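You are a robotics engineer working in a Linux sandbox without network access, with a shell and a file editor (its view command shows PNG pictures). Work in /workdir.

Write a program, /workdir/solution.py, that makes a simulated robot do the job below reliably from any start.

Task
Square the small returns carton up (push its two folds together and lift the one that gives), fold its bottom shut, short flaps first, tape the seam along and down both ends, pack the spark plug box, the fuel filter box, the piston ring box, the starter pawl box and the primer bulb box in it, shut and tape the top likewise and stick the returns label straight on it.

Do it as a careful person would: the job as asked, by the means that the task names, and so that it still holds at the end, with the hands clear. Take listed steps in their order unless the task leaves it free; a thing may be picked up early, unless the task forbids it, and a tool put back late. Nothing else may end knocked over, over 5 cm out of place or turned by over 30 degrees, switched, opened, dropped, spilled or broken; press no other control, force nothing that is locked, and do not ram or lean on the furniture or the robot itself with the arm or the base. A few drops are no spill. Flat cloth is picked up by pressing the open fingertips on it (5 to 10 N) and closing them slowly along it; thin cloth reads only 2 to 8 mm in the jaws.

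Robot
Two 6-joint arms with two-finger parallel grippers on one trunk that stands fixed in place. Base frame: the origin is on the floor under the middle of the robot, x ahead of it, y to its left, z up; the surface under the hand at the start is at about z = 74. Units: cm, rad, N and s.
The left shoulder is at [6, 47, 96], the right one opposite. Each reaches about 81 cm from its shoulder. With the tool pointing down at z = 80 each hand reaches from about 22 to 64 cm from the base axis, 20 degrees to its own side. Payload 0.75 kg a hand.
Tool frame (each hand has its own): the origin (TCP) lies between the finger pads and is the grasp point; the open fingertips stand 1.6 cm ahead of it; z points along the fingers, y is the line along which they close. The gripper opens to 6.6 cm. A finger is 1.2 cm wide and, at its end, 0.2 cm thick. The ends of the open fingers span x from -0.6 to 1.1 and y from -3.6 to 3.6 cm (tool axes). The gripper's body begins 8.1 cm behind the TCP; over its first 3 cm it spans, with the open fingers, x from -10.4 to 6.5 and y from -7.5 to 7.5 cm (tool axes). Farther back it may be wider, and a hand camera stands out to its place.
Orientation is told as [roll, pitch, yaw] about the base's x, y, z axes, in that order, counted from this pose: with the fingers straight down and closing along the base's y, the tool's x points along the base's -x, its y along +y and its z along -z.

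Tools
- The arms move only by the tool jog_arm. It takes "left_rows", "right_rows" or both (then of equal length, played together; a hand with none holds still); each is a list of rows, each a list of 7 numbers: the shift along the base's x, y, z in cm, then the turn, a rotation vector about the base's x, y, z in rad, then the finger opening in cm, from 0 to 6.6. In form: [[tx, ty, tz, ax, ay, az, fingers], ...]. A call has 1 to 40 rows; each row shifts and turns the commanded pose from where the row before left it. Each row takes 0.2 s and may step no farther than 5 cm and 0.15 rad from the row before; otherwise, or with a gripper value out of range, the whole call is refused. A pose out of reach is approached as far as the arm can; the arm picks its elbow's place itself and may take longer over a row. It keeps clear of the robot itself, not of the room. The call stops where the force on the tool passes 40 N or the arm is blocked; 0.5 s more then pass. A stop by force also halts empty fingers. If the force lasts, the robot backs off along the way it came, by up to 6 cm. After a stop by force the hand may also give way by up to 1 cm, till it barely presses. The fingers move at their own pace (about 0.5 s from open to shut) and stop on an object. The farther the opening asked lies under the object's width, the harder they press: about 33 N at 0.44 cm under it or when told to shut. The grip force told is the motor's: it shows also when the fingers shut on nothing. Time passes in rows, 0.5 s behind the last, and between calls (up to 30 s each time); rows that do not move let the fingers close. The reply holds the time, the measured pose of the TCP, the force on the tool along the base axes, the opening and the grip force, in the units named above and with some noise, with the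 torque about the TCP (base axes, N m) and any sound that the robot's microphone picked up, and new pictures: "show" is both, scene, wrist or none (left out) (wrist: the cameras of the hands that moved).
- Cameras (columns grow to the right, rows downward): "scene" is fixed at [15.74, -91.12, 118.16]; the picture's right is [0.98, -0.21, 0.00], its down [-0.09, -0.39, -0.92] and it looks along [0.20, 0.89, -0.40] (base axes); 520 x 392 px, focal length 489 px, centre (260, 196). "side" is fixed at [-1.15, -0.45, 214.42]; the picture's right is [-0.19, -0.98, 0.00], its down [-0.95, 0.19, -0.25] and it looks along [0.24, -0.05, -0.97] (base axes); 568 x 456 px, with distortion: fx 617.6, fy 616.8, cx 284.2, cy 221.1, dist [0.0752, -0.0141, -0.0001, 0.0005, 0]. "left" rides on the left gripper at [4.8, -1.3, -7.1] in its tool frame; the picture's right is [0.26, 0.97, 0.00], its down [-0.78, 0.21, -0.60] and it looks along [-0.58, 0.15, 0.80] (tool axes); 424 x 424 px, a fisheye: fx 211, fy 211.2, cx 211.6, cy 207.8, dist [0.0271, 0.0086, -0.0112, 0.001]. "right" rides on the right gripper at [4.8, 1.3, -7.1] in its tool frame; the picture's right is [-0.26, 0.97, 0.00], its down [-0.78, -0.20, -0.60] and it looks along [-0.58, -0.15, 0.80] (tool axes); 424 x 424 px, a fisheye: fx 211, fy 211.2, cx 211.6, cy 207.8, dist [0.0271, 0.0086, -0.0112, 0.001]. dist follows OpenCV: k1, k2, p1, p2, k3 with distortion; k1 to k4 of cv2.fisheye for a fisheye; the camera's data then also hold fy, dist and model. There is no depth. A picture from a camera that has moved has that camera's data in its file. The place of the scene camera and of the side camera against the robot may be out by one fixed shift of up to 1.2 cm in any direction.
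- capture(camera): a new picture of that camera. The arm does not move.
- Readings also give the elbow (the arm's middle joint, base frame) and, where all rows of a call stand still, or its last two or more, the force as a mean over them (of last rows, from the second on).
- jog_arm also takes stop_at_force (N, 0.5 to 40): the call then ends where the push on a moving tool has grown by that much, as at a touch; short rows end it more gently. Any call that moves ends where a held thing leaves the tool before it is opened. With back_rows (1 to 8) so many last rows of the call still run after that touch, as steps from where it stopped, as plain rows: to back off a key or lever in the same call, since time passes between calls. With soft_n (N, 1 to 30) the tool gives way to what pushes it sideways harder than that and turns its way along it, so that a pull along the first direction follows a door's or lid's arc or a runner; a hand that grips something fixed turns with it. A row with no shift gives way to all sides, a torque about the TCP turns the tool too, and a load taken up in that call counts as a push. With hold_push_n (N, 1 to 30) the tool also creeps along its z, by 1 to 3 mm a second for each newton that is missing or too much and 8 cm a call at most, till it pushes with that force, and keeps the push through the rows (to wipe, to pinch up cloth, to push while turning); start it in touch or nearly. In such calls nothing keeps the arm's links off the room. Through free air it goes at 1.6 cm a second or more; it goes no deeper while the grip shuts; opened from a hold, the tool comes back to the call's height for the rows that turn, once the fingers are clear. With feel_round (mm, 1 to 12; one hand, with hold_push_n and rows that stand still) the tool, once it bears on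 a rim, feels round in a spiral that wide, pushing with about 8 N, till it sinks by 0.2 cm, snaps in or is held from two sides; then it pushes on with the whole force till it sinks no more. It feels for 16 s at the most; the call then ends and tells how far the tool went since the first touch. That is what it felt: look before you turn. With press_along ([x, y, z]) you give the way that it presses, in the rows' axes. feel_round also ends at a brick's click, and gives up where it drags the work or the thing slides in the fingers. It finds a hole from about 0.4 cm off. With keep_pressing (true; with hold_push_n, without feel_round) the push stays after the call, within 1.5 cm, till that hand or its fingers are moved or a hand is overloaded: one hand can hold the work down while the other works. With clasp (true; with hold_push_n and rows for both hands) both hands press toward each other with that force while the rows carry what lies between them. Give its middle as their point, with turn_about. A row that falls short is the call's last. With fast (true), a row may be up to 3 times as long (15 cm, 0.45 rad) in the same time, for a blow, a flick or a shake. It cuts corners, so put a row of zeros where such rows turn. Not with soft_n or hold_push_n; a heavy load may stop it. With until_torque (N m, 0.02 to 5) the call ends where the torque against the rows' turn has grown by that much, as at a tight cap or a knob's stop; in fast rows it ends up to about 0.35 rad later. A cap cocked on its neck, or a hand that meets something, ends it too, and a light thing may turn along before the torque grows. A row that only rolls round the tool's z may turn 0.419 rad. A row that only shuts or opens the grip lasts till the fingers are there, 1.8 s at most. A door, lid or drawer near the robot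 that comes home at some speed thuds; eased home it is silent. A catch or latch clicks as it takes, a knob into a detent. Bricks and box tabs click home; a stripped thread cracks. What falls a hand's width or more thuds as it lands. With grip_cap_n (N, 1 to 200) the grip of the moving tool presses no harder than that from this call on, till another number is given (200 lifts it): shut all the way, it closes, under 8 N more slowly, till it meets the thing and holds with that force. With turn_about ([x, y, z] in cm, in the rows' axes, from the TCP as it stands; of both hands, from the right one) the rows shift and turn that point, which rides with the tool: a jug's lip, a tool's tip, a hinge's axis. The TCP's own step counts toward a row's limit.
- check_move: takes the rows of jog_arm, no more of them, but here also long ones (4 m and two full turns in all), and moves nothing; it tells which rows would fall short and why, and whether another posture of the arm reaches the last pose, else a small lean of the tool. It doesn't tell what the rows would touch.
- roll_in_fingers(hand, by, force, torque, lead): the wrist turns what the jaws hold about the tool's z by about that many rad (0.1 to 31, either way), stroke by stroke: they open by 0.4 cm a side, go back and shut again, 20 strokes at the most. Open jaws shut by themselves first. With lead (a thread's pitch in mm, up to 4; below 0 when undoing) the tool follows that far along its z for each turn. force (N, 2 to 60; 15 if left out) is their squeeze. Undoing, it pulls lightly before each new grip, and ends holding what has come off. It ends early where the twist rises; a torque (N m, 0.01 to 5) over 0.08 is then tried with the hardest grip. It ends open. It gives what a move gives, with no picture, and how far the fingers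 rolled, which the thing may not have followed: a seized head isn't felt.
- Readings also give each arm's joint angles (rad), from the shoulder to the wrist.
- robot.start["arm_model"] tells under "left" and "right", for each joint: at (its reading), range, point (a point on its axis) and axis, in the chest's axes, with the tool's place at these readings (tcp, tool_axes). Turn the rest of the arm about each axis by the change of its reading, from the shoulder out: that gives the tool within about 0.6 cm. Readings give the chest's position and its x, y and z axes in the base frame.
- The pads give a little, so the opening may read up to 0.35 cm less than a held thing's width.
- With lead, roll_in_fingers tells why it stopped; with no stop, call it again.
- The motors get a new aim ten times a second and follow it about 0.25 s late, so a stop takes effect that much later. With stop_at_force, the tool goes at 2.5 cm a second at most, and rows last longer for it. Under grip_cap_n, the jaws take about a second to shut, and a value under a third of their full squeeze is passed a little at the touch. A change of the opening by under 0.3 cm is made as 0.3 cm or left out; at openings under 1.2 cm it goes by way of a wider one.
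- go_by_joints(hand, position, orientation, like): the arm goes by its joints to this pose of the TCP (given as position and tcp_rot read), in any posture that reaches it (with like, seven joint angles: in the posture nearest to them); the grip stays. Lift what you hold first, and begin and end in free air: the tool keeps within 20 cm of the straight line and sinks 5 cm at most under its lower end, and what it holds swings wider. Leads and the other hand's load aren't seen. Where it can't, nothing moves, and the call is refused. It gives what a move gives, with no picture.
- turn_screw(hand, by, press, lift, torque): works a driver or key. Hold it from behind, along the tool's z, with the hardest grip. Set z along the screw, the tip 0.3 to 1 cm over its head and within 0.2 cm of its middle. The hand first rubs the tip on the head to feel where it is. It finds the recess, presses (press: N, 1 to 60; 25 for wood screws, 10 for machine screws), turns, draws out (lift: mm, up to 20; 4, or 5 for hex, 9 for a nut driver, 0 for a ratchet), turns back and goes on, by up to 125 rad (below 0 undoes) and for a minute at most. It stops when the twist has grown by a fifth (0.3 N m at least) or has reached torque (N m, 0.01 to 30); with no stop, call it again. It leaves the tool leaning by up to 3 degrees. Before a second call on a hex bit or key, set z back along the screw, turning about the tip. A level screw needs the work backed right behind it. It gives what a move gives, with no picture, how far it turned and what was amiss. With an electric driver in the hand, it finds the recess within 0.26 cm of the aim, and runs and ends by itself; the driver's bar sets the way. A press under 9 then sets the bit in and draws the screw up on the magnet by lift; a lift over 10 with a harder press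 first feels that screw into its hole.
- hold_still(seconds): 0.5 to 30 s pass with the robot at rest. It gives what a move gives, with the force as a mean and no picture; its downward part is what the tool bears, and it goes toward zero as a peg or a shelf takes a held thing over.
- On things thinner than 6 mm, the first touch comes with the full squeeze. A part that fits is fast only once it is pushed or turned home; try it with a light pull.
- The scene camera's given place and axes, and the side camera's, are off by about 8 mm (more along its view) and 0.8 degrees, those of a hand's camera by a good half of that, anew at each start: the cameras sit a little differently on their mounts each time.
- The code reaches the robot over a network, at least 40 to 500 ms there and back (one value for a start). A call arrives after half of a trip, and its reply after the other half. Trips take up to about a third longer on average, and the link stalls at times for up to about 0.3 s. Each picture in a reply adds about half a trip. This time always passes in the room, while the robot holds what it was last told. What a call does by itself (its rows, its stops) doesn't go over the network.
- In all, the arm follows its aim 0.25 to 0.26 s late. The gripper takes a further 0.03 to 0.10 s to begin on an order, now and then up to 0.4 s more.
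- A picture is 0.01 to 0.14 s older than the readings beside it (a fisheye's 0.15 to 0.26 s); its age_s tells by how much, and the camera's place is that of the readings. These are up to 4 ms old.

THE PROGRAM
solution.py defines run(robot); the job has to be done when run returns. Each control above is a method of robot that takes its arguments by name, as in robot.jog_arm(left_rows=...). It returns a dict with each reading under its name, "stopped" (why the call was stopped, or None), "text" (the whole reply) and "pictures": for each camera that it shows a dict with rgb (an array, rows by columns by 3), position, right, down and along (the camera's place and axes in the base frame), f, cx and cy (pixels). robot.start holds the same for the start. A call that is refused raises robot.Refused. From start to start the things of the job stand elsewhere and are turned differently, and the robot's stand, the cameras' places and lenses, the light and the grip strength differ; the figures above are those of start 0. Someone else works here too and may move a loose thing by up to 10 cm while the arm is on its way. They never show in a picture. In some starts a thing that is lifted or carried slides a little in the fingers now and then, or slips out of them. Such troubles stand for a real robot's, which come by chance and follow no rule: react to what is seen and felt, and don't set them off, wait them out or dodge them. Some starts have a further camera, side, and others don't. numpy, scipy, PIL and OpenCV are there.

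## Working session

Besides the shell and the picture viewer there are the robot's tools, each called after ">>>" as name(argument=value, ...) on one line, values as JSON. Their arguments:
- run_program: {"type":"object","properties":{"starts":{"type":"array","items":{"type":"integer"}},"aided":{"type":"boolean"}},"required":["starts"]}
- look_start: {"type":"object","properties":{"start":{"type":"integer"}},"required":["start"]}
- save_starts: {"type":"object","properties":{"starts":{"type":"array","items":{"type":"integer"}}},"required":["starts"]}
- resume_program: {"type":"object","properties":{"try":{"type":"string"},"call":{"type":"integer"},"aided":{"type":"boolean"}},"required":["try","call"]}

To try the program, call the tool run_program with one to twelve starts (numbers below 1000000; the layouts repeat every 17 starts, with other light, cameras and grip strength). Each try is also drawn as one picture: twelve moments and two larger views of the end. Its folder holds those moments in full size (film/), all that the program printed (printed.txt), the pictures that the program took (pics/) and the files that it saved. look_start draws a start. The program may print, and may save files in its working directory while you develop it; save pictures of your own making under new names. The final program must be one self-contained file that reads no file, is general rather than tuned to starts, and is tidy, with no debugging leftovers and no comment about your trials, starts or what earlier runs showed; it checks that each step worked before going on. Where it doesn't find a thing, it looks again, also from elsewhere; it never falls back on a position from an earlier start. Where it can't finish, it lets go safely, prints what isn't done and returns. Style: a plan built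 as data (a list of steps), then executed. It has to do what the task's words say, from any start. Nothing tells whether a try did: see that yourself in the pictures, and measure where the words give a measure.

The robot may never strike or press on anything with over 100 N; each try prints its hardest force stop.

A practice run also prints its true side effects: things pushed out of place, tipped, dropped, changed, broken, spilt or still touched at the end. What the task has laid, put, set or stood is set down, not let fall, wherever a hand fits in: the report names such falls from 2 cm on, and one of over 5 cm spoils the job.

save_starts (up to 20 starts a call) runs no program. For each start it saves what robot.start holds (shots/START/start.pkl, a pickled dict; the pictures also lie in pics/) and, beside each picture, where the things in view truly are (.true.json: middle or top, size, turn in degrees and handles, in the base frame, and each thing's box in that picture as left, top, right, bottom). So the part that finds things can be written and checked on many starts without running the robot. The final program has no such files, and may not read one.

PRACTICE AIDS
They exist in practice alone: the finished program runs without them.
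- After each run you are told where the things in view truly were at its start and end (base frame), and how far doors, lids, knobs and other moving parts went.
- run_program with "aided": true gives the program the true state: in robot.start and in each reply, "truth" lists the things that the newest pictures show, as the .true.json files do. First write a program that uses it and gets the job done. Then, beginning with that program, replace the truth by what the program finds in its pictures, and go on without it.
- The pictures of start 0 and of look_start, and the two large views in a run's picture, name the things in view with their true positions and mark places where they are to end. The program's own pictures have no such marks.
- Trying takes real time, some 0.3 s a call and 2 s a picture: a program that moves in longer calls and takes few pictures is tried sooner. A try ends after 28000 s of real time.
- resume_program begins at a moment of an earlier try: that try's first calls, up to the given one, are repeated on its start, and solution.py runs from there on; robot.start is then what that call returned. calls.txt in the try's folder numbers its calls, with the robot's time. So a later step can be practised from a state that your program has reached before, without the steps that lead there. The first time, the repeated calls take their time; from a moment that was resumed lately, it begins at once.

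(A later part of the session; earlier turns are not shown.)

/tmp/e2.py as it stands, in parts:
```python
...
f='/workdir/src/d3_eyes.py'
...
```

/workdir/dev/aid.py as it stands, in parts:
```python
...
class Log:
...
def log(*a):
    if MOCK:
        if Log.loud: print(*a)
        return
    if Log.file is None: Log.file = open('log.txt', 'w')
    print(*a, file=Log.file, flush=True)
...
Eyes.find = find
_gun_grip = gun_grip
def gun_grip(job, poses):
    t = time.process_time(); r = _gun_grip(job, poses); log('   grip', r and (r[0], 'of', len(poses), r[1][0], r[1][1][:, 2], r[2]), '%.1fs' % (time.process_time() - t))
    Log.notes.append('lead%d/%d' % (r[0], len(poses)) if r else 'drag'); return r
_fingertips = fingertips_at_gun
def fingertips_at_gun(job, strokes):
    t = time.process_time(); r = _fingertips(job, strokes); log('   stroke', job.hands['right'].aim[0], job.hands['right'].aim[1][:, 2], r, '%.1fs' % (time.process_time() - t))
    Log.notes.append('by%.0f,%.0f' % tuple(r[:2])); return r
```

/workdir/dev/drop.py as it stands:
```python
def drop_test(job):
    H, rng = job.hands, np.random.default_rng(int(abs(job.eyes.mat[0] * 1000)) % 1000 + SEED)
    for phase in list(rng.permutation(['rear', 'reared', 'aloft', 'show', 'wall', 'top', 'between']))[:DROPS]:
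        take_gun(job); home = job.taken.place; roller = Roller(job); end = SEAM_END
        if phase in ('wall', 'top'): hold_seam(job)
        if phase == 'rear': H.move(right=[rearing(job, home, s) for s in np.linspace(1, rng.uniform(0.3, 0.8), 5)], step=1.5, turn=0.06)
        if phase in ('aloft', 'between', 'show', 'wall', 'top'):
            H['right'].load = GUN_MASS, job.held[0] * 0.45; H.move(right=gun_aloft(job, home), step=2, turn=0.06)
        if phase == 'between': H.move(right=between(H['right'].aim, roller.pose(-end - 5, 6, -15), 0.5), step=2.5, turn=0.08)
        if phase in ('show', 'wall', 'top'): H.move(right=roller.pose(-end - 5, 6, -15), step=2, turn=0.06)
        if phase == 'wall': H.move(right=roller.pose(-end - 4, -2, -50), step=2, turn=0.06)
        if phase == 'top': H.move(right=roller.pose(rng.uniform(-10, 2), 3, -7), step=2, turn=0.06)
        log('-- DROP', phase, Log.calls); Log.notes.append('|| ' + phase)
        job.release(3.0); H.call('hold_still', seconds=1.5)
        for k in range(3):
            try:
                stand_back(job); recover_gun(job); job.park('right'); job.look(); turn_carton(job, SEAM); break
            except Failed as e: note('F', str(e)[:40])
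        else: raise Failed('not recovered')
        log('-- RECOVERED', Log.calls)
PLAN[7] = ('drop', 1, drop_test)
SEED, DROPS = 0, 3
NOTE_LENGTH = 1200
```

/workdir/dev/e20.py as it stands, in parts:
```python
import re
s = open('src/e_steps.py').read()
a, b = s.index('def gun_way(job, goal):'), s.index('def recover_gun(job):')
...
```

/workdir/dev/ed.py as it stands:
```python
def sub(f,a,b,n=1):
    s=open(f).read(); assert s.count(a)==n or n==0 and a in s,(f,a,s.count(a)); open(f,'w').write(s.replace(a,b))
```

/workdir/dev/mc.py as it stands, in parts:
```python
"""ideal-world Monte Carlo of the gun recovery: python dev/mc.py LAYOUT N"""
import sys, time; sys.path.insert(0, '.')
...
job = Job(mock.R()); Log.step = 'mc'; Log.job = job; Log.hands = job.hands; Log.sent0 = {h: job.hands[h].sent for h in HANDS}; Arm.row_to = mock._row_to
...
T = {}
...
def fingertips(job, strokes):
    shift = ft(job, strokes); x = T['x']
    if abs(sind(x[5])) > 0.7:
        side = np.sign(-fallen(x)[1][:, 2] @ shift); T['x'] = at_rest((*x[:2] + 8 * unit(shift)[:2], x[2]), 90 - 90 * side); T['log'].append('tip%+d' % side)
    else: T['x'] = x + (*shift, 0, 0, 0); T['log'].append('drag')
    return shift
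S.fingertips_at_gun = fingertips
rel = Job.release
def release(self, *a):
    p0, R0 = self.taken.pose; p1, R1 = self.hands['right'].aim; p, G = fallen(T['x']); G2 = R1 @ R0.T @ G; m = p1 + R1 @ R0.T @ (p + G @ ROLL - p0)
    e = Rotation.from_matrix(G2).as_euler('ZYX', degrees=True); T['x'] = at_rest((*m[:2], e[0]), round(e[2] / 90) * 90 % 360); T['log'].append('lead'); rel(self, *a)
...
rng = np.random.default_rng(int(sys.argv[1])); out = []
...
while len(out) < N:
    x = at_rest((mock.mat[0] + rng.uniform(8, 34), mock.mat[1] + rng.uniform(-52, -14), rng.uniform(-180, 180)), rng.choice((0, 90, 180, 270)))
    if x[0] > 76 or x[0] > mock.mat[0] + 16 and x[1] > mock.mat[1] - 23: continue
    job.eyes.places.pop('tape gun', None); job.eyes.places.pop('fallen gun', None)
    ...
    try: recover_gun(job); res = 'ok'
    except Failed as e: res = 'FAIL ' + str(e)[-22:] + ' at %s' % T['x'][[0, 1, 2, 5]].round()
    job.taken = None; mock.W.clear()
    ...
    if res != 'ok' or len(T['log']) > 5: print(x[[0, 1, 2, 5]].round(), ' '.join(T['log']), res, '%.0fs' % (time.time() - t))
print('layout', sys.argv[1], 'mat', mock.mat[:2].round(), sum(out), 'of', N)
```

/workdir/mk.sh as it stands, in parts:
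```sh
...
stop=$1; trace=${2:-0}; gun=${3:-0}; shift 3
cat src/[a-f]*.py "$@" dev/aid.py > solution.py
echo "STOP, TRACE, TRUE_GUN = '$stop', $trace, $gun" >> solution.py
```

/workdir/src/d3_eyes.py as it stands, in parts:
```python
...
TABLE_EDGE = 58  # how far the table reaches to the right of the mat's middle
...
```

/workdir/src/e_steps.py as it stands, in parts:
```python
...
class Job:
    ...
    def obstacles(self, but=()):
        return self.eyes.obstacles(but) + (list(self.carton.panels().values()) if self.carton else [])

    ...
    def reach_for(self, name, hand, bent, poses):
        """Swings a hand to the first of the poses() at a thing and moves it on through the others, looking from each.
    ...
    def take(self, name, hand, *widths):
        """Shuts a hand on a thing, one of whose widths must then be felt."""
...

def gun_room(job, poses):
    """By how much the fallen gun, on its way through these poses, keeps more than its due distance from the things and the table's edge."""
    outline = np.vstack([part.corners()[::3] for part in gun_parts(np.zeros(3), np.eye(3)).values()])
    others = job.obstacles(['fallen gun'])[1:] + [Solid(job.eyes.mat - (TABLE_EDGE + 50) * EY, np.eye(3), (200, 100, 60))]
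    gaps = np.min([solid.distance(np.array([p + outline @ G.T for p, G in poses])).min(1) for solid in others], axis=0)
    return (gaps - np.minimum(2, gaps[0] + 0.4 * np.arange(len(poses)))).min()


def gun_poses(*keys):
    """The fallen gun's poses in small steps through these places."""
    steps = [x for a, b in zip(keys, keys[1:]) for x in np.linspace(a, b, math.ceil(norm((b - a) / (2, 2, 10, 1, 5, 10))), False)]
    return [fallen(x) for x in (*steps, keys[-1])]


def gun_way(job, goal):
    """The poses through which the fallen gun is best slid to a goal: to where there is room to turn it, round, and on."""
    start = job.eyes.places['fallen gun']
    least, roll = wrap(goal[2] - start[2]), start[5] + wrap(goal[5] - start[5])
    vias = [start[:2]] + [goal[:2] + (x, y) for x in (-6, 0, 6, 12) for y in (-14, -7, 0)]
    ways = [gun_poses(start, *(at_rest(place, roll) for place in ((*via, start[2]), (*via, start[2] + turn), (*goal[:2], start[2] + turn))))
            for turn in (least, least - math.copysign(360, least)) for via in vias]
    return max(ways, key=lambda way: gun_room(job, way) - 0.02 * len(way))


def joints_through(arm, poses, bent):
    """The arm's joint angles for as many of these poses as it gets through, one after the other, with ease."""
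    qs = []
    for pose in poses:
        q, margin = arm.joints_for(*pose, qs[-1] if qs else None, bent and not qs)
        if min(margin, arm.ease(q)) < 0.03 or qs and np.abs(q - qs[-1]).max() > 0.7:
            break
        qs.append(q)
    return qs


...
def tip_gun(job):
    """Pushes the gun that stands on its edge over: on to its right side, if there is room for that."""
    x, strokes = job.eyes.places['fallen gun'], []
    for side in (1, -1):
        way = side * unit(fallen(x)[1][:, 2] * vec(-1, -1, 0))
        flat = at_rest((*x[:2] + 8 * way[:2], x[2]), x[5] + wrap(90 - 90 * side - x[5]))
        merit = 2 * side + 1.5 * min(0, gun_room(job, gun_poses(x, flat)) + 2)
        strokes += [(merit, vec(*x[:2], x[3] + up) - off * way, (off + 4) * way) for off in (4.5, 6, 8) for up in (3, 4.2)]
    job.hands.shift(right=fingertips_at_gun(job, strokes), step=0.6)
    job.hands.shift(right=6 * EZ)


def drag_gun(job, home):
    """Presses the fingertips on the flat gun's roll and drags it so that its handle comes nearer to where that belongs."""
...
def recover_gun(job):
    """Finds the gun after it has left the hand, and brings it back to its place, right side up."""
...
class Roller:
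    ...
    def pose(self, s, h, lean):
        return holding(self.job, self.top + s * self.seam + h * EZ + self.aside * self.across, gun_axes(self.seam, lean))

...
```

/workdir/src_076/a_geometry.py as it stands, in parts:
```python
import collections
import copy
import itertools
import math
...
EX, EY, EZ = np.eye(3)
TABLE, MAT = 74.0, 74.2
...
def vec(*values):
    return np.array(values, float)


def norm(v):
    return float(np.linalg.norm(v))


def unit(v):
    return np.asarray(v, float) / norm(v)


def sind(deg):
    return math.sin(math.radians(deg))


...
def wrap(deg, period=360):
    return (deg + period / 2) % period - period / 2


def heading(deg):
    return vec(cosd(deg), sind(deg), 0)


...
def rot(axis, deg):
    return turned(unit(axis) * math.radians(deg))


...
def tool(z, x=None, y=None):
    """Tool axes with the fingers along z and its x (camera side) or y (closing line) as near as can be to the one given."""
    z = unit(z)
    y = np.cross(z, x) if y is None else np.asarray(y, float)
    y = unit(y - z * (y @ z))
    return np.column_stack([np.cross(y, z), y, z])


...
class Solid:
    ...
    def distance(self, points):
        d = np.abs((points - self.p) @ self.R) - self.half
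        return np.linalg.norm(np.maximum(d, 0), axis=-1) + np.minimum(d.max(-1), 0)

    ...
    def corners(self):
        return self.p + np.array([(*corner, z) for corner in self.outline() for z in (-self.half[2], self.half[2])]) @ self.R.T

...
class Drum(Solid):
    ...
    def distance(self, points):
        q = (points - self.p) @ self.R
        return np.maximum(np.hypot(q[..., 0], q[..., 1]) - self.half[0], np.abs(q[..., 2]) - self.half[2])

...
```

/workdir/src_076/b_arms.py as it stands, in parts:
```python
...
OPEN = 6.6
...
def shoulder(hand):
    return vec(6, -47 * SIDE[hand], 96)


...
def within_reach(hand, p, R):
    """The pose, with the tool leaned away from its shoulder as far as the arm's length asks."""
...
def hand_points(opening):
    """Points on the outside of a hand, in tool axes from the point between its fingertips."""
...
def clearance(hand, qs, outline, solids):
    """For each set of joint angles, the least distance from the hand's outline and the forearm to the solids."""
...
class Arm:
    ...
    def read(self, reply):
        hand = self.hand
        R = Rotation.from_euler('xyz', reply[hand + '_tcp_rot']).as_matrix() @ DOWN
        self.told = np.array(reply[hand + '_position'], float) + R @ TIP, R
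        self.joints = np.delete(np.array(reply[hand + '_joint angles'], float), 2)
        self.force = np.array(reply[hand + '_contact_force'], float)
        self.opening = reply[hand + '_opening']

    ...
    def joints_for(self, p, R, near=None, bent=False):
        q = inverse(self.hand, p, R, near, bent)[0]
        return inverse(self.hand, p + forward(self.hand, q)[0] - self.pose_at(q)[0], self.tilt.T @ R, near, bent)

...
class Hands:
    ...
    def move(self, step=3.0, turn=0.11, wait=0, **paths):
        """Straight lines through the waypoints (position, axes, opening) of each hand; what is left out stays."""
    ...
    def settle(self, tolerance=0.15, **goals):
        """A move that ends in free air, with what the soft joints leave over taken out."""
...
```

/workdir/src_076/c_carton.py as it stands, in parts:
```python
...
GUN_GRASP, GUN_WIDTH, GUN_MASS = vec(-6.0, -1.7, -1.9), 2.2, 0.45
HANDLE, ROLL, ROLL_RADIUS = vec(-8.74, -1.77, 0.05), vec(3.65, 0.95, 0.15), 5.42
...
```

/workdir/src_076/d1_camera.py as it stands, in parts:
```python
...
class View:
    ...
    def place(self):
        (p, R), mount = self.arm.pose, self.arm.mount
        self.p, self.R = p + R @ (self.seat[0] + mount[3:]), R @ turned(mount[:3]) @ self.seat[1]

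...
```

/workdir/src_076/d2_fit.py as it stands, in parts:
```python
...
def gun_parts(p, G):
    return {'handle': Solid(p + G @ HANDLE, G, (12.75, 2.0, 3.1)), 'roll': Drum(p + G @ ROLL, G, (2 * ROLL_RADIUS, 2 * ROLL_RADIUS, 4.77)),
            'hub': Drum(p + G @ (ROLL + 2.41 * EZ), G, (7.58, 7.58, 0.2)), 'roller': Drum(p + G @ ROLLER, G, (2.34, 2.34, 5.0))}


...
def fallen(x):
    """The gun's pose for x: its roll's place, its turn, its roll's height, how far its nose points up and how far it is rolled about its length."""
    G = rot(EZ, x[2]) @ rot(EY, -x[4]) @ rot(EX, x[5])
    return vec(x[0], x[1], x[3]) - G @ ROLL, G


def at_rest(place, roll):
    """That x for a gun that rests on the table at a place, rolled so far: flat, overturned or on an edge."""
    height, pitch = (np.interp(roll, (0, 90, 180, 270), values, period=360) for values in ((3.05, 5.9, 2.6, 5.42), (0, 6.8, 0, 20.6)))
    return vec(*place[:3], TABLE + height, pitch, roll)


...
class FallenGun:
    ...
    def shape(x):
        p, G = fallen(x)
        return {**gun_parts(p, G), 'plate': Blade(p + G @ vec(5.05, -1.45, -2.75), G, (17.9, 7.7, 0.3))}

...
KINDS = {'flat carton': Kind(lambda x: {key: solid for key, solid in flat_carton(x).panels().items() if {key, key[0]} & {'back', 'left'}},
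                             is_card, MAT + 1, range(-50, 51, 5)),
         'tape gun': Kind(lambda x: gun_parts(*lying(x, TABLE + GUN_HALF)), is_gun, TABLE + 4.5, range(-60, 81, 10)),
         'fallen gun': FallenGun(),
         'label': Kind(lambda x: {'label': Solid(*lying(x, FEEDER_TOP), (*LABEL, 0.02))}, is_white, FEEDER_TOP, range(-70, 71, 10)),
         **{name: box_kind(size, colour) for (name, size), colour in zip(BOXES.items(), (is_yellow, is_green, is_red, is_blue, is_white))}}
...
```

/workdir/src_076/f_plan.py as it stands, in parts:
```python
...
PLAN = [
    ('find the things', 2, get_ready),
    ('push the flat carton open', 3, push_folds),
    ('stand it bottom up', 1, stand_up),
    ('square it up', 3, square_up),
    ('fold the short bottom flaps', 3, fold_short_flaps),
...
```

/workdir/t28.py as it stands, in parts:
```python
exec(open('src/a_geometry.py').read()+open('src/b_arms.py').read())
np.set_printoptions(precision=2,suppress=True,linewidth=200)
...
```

```bash
cd /workdir && cat > dev/e21.py <<'EOF'
s = open('src/e_steps.py').read()
a, b = s.index('def gun_room(job, poses):'), s.index('def gun_poses(*keys):')
s = s[:a] + '''def gun_room(job, poses):
    """By how much the fallen gun, on its way through these poses, keeps more than its due distance from the things and the table's edge."""
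    outline = np.vstack([part.corners()[::3] for part in gun_parts(np.zeros(3), np.eye(3)).values()])
    gaps = [solid.distance(np.array([p + outline @ G.T for p, G in poses])).min(1) for solid in job.obstacles(['fallen gun'])[1:]]
    gaps = np.min(gaps + [[(p + G @ ROLL - job.eyes.mat)[1] + TABLE_EDGE - ROLL_RADIUS for p, G in poses]], axis=0)
    return (gaps - np.minimum(2, gaps[0] + 0.4 * np.arange(len(poses)))).min()


''' + s[b:]
a, b = s.index('def gun_way(job, goal):'), s.index('def joints_through(')
s = s[:a] + '''def gun_ways(job, goal):
    """Ways to slide the fallen gun to a goal, each as its places: where it is turned, before and after that, and the goal. The roomiest come first."""
    start = job.eyes.places['fallen gun']
    least, roll = wrap(goal[2] - start[2]), start[5] + wrap(goal[5] - start[5])
    vias = [start[:2]] + [goal[:2] + (x, y) for x in (-12, -6, 0, 6, 12) for y in (-14, -7, 0)]
    ways = [[at_rest(place, roll) for place in ((*via, start[2]), (*via, start[2] + turn), (*goal[:2], start[2] + turn))]
            for turn in (least, least - math.copysign(360, least)) for via in vias]
    return sorted(ways, key=lambda way: 0.02 * len(gun_poses(start, *way)) - gun_room(job, gun_poses(start, *way)))


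''' + s[b:]
a, b = s.index('def gun_grip(job, poses):'), s.index('def fingertips_at_gun(')
s = s[:a] + '''def gun_grips(job, poses, on_edge):
    """The grips from above, on the roll of a gun that stands on its edge or else on its handle, that lead it some way through these poses.
    Each has its merit, the number of poses that it gets through, the hand's pose in the gun's axes and the bend of its wrist."""
    (p, G), parts, others = poses[0], KINDS['fallen gun'].shape(job.eyes.places['fallen gun']), job.obstacles(['fallen gun'])[1:]
    closing, beside = (G[:, 2], [parts['handle']]) if on_edge else (G[:, 1], [parts['roll'], parts['plate']])
    down = unit(closing * closing[2] - EZ)
    places = [parts['roll'].p - 0.25 * closing - 3.4 * down] if on_edge else [parts['handle'].p + u * G[:, 0] + 1.2 * down for u in (2.7, -0.5, -4)]
    for at, lean, side, bent in itertools.product(places, (0, -15, 15, -28, 28, -42, 42), (-1, 1), (False, True)):
        R = tool(rot(closing, lean) @ down, y=side * closing)
        inside = G.T @ (at - p), G.T @ R
        qs = joints_through(job.hands['right'], [(at - 8 * R[:, 2], R)] + [(a + A @ inside[0], A @ inside[1]) for a, A in poses], bent)
        if len(qs) > min(5, len(poses)) and clearance('right', qs[:2], hand_points(5), beside).min() > 0:
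            count = np.argmin(np.r_[clearance('right', qs, hand_points(5)[::2], others) > 0.3, False]) - 1
            if count >= min(5, len(poses)):
                yield count - len(poses) - abs(lean) / 40 - norm(at - p) / 8 - bent / 2, count, inside, bent


def lead_gun(job, home):
    """Takes the fallen gun and slides it as far as can be toward its own place. Unless it lies right side up, it is rolled on there by
    a quarter turn. Tells whether the hand could take it."""
    def hand_at(pose, back=0):
        return pose[0] + pose[1] @ (inside[0] - back * inside[1][:, 2]), pose[1] @ inside[1]

    H, places = job.hands, job.eyes.places
    quarters = round(places['fallen gun'][5] / 90) % 4
    on_edge = quarters % 2
    goal, along = at_rest(home + (0, 7 * on_edge, 0), 90 * quarters), heading(home[2])
    (p, G), rim = fallen(goal), vec(*goal[:2], TABLE) + np.cross(along, EZ) * (2.7 if on_edge else ROLL_RADIUS)
    rolling = [(rim + rot(along, angle) @ (p - rim), rot(along, angle) @ G) for angle in np.linspace(0, 60 if on_edge else 80, 9) if quarters]
    options = []
    for way in gun_ways(job, goal)[:6]:
        poses = gun_poses(places['fallen gun'], *way)
        options += [(merit + 4 * gun_room(job, poses[:count]), way, count, *grip) for merit, count, *grip in gun_grips(job, poses + rolling, on_edge)]
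    if not options:
        return False
    _, way, count, inside, bent = max(options, key=lambda option: option[0])
    if not job.reach_for('fallen gun', 'right', bent, lambda: [(*hand_at(fallen(places['fallen gun']), 8), OPEN)]):
        return True
    poses = gun_poses(places['fallen gun'], *way)
    poses, rolling = poses[:count], rolling if count > len(poses) + 6 else ()
    H.settle(right=(*hand_at(poses[0], 3.5), OPEN if on_edge else 5), step=1.5)
    H.move(right=hand_at(poses[0]), step=1.0, wait=1)
    with contextlib.suppress(Failed):
        job.take('fallen gun', 'right', 5.45 if on_edge else GUN_WIDTH)
    taken = bool(job.taken)
    if taken:
        H.move(right=[hand_at(pose) for pose in (*((p + 1.2 * on_edge * EZ, G) for p, G in poses), poses[-1], *rolling)], step=1.2, turn=0.07, wait=1)
        job.release(OPEN)
    p, R = H['right'].aim
    H.move(right=[(p - 5 * R[:, 2],), within_reach('right', p - 6 * R[:, 2] + 6 * EZ, R)], step=2)
    return taken


''' + s[b:]
s = s.replace('''        if abs(sind(x[5])) > 0.7:
            tip_gun(job)
        elif not lead_gun(job, home):
            drag_gun(job, home)
''', '''        if lead_gun(job, home):
            continue
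        if abs(sind(x[5])) > 0.7:
            tip_gun(job)
        else:
            drag_gun(job, home)
''')
open('src/e_steps.py', 'w').write(s)
s = open('src/a_geometry.py').read()
open('src/a_geometry.py', 'w').write(s.replace('import collections\n', 'import collections\nimport contextlib\n'))
s = open('dev/aid.py').read()
a = s.index('_gun_grip = gun_grip'); b = s.index('_fingertips = ')
s = s[:a] + '''_lead_gun = lead_gun
def lead_gun(job, home):
    t = time.process_time(); r = _lead_gun(job, home); log('   lead', r, '%.1fs' % (time.process_time() - t)); Log.notes.append('lead' if r else 'nolead'); return r
''' + s[b:]
open('dev/aid.py', 'w').write(s)
s = open('dev/mc.py').read()
s = s.replace("rng.uniform(-180, 180))", "wrap(rng.uniform(-180, 180) if rng.random() < 0.4 else rng.uniform(90, 190)))").replace("if x[0] > 76 or", "if x[0] > 72 or")
s = s.replace("res = 'FAIL ' + str(e)[-22:]", "res = 'FAIL ' + str(e)[-22:] + str([f.lineno - LINE for f in traceback.extract_tb(e.__traceback__) if f.name == 'lead_gun'][-1:])")
s = s.replace("T = {}\n", "T = {}; import traceback; LINE = S._lead_gun.__code__.co_firstlineno\n")
open('dev/mc.py', 'w').write(s)
EOF
python dev/e21.py && ./mk.sh none 0 0 && time (for l in 2 5 6 9; do echo $l; done | xargs -P 2 -I{} sh -c 'python dev/mc.py {} 16 2>&1 | tail -8 | cut -c1-200')
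```

```text
[ 61. -44.  37.  90.] lead lead lead lead lead lead lead lead lead FAIL ught back to its place[] at [ 68. -37.  19.  90.] 7s
[  68.  -27. -176.   90.] lead lead lead lead lead lead lead ok 8s
[  56.  -20. -159.   90.] lead lead lead lead lead lead lead ok 7s
[  65.  -31. -127.   90.] lead lead lead lead lead lead lead lead lead FAIL ught back to its place[] at [  68.  -37. -107.   90.] 5s
[ 72. -36. 170.  90.] lead lead lead lead lead lead lead lead lead FAIL ught back to its place[] at [  74.  -37. -157.   90.] 6s
[ 58. -51. 157.  90.] lead lead lead lead lead lead ok 7s
[ 61. -41. 172. 180.] lead FAIL  hand cannot get there[32] at [ 63. -36.  10. 270.] 1s
layout 2 mat [48.  1.] 10 of 16
[ 62. -33. 101. 180.] lead lead lead lead lead lead lead lead lead FAIL ught back to its place[] at [ 64. -32.  10. 180.] 14s
[ 60. -38. 179.   0.] lead drag lead drag lead drag lead drag lead FAIL ught back to its place[] at [ 62. -44. 169.   0.] 11s
[ 68. -34. 176.   0.] drag lead drag drag lead drag lead drag drag FAIL ught back to its place[] at [ 58. -32. 176.   0.] 12s
[  59.  -43. -162.    0.] drag lead drag drag lead drag drag lead drag FAIL ught back to its place[] at [  61.  -38. -172.    0.] 11s
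[ 61. -28. 125.  90.] lead lead lead lead lead lead ok 7s
[  66.  -25. -176.   90.] lead lead lead lead lead lead ok 7s
[ 65. -24. 117.  90.] tip+1 lead lead lead lead lead lead lead lead FAIL ught back to its place[] at [ 67. -35.  10.   0.] 11s
layout 5 mat [47.  1.] 6 of 16
[ 64. -33. -45.  90.] lead lead lead lead lead lead lead ok 11s
[ 72. -30. 102. 270.] tip+1 FAIL  gun lies out of reach[] at [ 79. -28. 102.   0.] 1s
[ 61. -30. 177.  90.] lead lead lead lead lead lead ok 9s
[ 64. -34. 173.   0.] drag drag lead drag drag drag drag drag drag FAIL ught back to its place[] at [ 61. -36. 173.   0.] 14s
[  62.  -41. -173.   90.] lead lead lead lead lead lead ok 9s
[ 55. -16. 172.  90.] lead lead lead lead lead lead ok 10s
[ 68. -26. 171.  90.] lead lead lead lead lead lead lead lead ok 11s
layout 6 mat [42.  6.] 14 of 16
[ 62. -45. 157. 180.] lead lead lead lead lead lead lead lead lead FAIL ught back to its place[] at [ 64. -32.  10. 180.] 12s
[ 71. -32. 147. 270.] lead lead lead lead lead lead lead lead lead FAIL ught back to its place[] at [ 62. -30.  20. 270.] 7s
[ 64. -36. 147. 180.] lead lead lead lead lead lead lead lead lead FAIL ught back to its place[] at [ 64. -32.  10. 180.] 12s
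layout 9 mat [47.  1.] 13 of 16
real	4m2.313s
user	7m40.292s
sys	0m0.468s
```

```bash
cd /workdir && cat > dev/e22.py <<'EOF'
s = open('src/e_steps.py').read()
a, b = s.index('def gun_ways(job, goal):'), s.index('def joints_through(')
s = s[:a] + '''def gun_way(job, goal):
    """The places through which the fallen gun is best slid to a goal: to where there is room and reach to turn it, round, and on."""
    def merit(way):
        poses = gun_poses(start, *way)
        return gun_room(job, poses) - 0.02 * len(poses) - 0.3 * max(60, *(norm((p + G @ GUN_GRASP - shoulder('right'))[:2]) for p, G in poses))

    start = job.eyes.places['fallen gun']
    least, roll = wrap(goal[2] - start[2]), start[5] + wrap(goal[5] - start[5])
    vias = [start[:2]] + [goal[:2] + (x, y) for x in (-12, -6, 0, 6, 12) for y in (-14, -7, 0)]
    return max(([at_rest(place, roll) for place in ((*via, start[2]), (*via, start[2] + turn), (*goal[:2], start[2] + turn))]
                for turn in (least, least - math.copysign(360, least)) for via in vias), key=merit)


''' + s[b:]
s = s.replace('''    for at, lean, side, bent in itertools.product(places, (0, -15, 15, -28, 28, -42, 42), (-1, 1), (False, True)):
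        R = tool(rot(closing, lean) @ down, y=side * closing)
''', '''    for at, lean, skew, side, bent in itertools.product(places, (0, -15, 15, -28, 28, -42, 42), (0, -12, 12, -24, 24), (-1, 1), (False, True)):
        R = rot(np.cross(closing, down), skew) @ tool(rot(closing, lean) @ down, y=side * closing)
''')
s = s.replace("yield count - len(poses) - abs(lean) / 40 - norm(at - p) / 8 - bent / 2, count", "yield count - abs(lean) / 40 - abs(skew) / 3 - norm(at - p) / 8 - bent / 2, count")
a, b = s.index("    options = []\n    for way in gun_ways"), s.index("    if not job.reach_for('fallen gun'")
s = s[:a] + '''    way = gun_way(job, goal)
    grips = list(gun_grips(job, gun_poses(places['fallen gun'], *way) + rolling, on_edge))
    if not grips:
        return False
    _, count, inside, bent = max(grips, key=lambda grip: grip[0])
''' + s[b:]
open('src/e_steps.py', 'w').write(s)
EOF
python dev/e22.py && ./mk.sh none 0 0 && sed -i 's/len(T\[.log.\]) > 5/len(T["log"]) > 6/' dev/mc.py && time (for l in 2 5 6 9; do echo $l; done | xargs -P 2 -I{} sh -c 'python dev/mc.py {} 16 2>&1 | tail -8 | cut -c1-200')
```

```text
layout 5 mat [47.  1.] 16 of 16
[ 61. -41. 172. 180.] lead FAIL  hand cannot get there[30] at [ 63. -36.  10. 270.] 1s
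layout 2 mat [48.  1.] 15 of 16
[ 62. -45. 157. 180.] lead FAIL  hand cannot get there[30] at [ 63. -36.  10. 270.] 1s
[ 64. -36. 147. 180.] lead FAIL  hand cannot get there[30] at [ 63. -36.  10. 270.] 1s
layout 9 mat [47.  1.] 14 of 16
[ 72. -30. 102. 270.] tip+1 FAIL  gun lies out of reach[] at [ 79. -28. 102.   0.] 1s
layout 6 mat [42.  6.] 15 of 16
real	1m46.758s
user	3m21.329s
sys	0m0.232s
```

```bash
cd /workdir && cat > dev/t15.py <<'EOF'
import sys; sys.argv = ['x', '9', '0']
exec(open('dev/mc.py').read().replace("print('layout'", "#"))
T.update(x=at_rest((62, -45, 157), 180), log=[])
try: recover_gun(job)
except Failed as e: print(e)
arm = job.hands['right']; p, R = arm.aim; print(p, R.round(2), arm.q)
for k in range(7): print(k, *arm.joints_for(p - k * R[:, 2], R, arm.q))
for k in range(7): print(k, *arm.joints_for(p - 4 * R[:, 2] + k * EZ, R, arm.q))
EOF
python dev/t15.py
```

```text
the right hand cannot get there
[ 53.2 -36.6  82.3] [[-0.9 -0.  -0.4]
 [-0.4  0.2  0.9]
 [ 0.   1.  -0.2]] [-0.2  1.3  0.8  1.1  2.  -0.6]
0 [-0.2  1.3  0.8  1.1  2.  -0.6] -0.05574331014423706
1 [-0.2  1.3  0.7  1.1  2.  -0.5] -0.08321243785011712
2 [-0.2  1.3  0.6  1.1  2.1 -0.5] -0.11628008247210198
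3 [-0.2  1.4  0.5  1.2  2.1 -0.5] -0.1586198630957718
4 [-0.2  1.4  0.4  1.2  2.1 -0.4] -0.22207679475363373
5 [-0.2  1.4  0.4  1.2  2.1 -0.4] -0.21780961060975734
6 [-0.2  1.4  0.4  1.2  2.2 -0.4] -0.21359707022700625
0 [-0.2  1.4  0.4  1.2  2.1 -0.4] -0.22207679475363373
1 [-0.2  1.4  0.4  1.2  2.1 -0.4] -0.1840810185626489
2 [-0.2  1.4  0.5  1.2  2.1 -0.4] -0.15089089210427642
3 [-0.2  1.3  0.5  1.2  2.1 -0.4] -0.1212149082390721
4 [-0.2  1.3  0.5  1.2  2.1 -0.4] -0.09419332784866197
5 [-0.2  1.3  0.5  1.2  2.1 -0.4] -0.06934242526371626
6 [-0.2  1.3  0.6  1.2  2.1 -0.4] -0.04636769899924764
```

```bash
cd /workdir && python - <<'EOF'
import sys; sys.path.insert(0, 'dev')
from ed import sub
sub('src/e_steps.py', "merit = 2 * side + 1.5 * min(0, gun_room(job, gun_poses(x, flat)) + 2)", "merit = 2 * side + 1.5 * min(0, gun_room(job, gun_poses(x, flat)) + 2) - max(68, norm(flat[:2] - shoulder('right')[:2]))")
sub('src/e_steps.py', '"""Pushes the gun that stands on its edge over: on to its right side, if there is room for that."""', '"""Pushes the gun that stands on its edge over, so that it lies right side up if there is room and reach for that."""')
s = open('dev/drop.py').read()
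s = s.replace("        job.release(3.0);", "        Log.nudge = NUDGE\n        job.release(3.0);")
s = s.replace("PLAN[7] =", '''_lead0 = lead_gun
def lead_gun(job, home):
    if Log.nudge: Log.nudge -= 1; return False
    return _lead0(job, home)
PLAN[7] =''').replace("SEED, DROPS = 0, 3", "SEED, DROPS, NUDGE = 0, 3, 1")
s = s.replace("['rear', 'reared', 'aloft', 'show', 'wall', 'top', 'between']", "['aloft', 'show', 'wall', 'top', 'between']")
open('dev/drop.py', 'w').write(s)
EOF
./mk.sh tape1 0 0 dev/drop.py && python -c "import solution" && sed -n '/^def gun_room/,/^def hold_seam/p' src/e_steps.py | wc -l
```

```text
156
```

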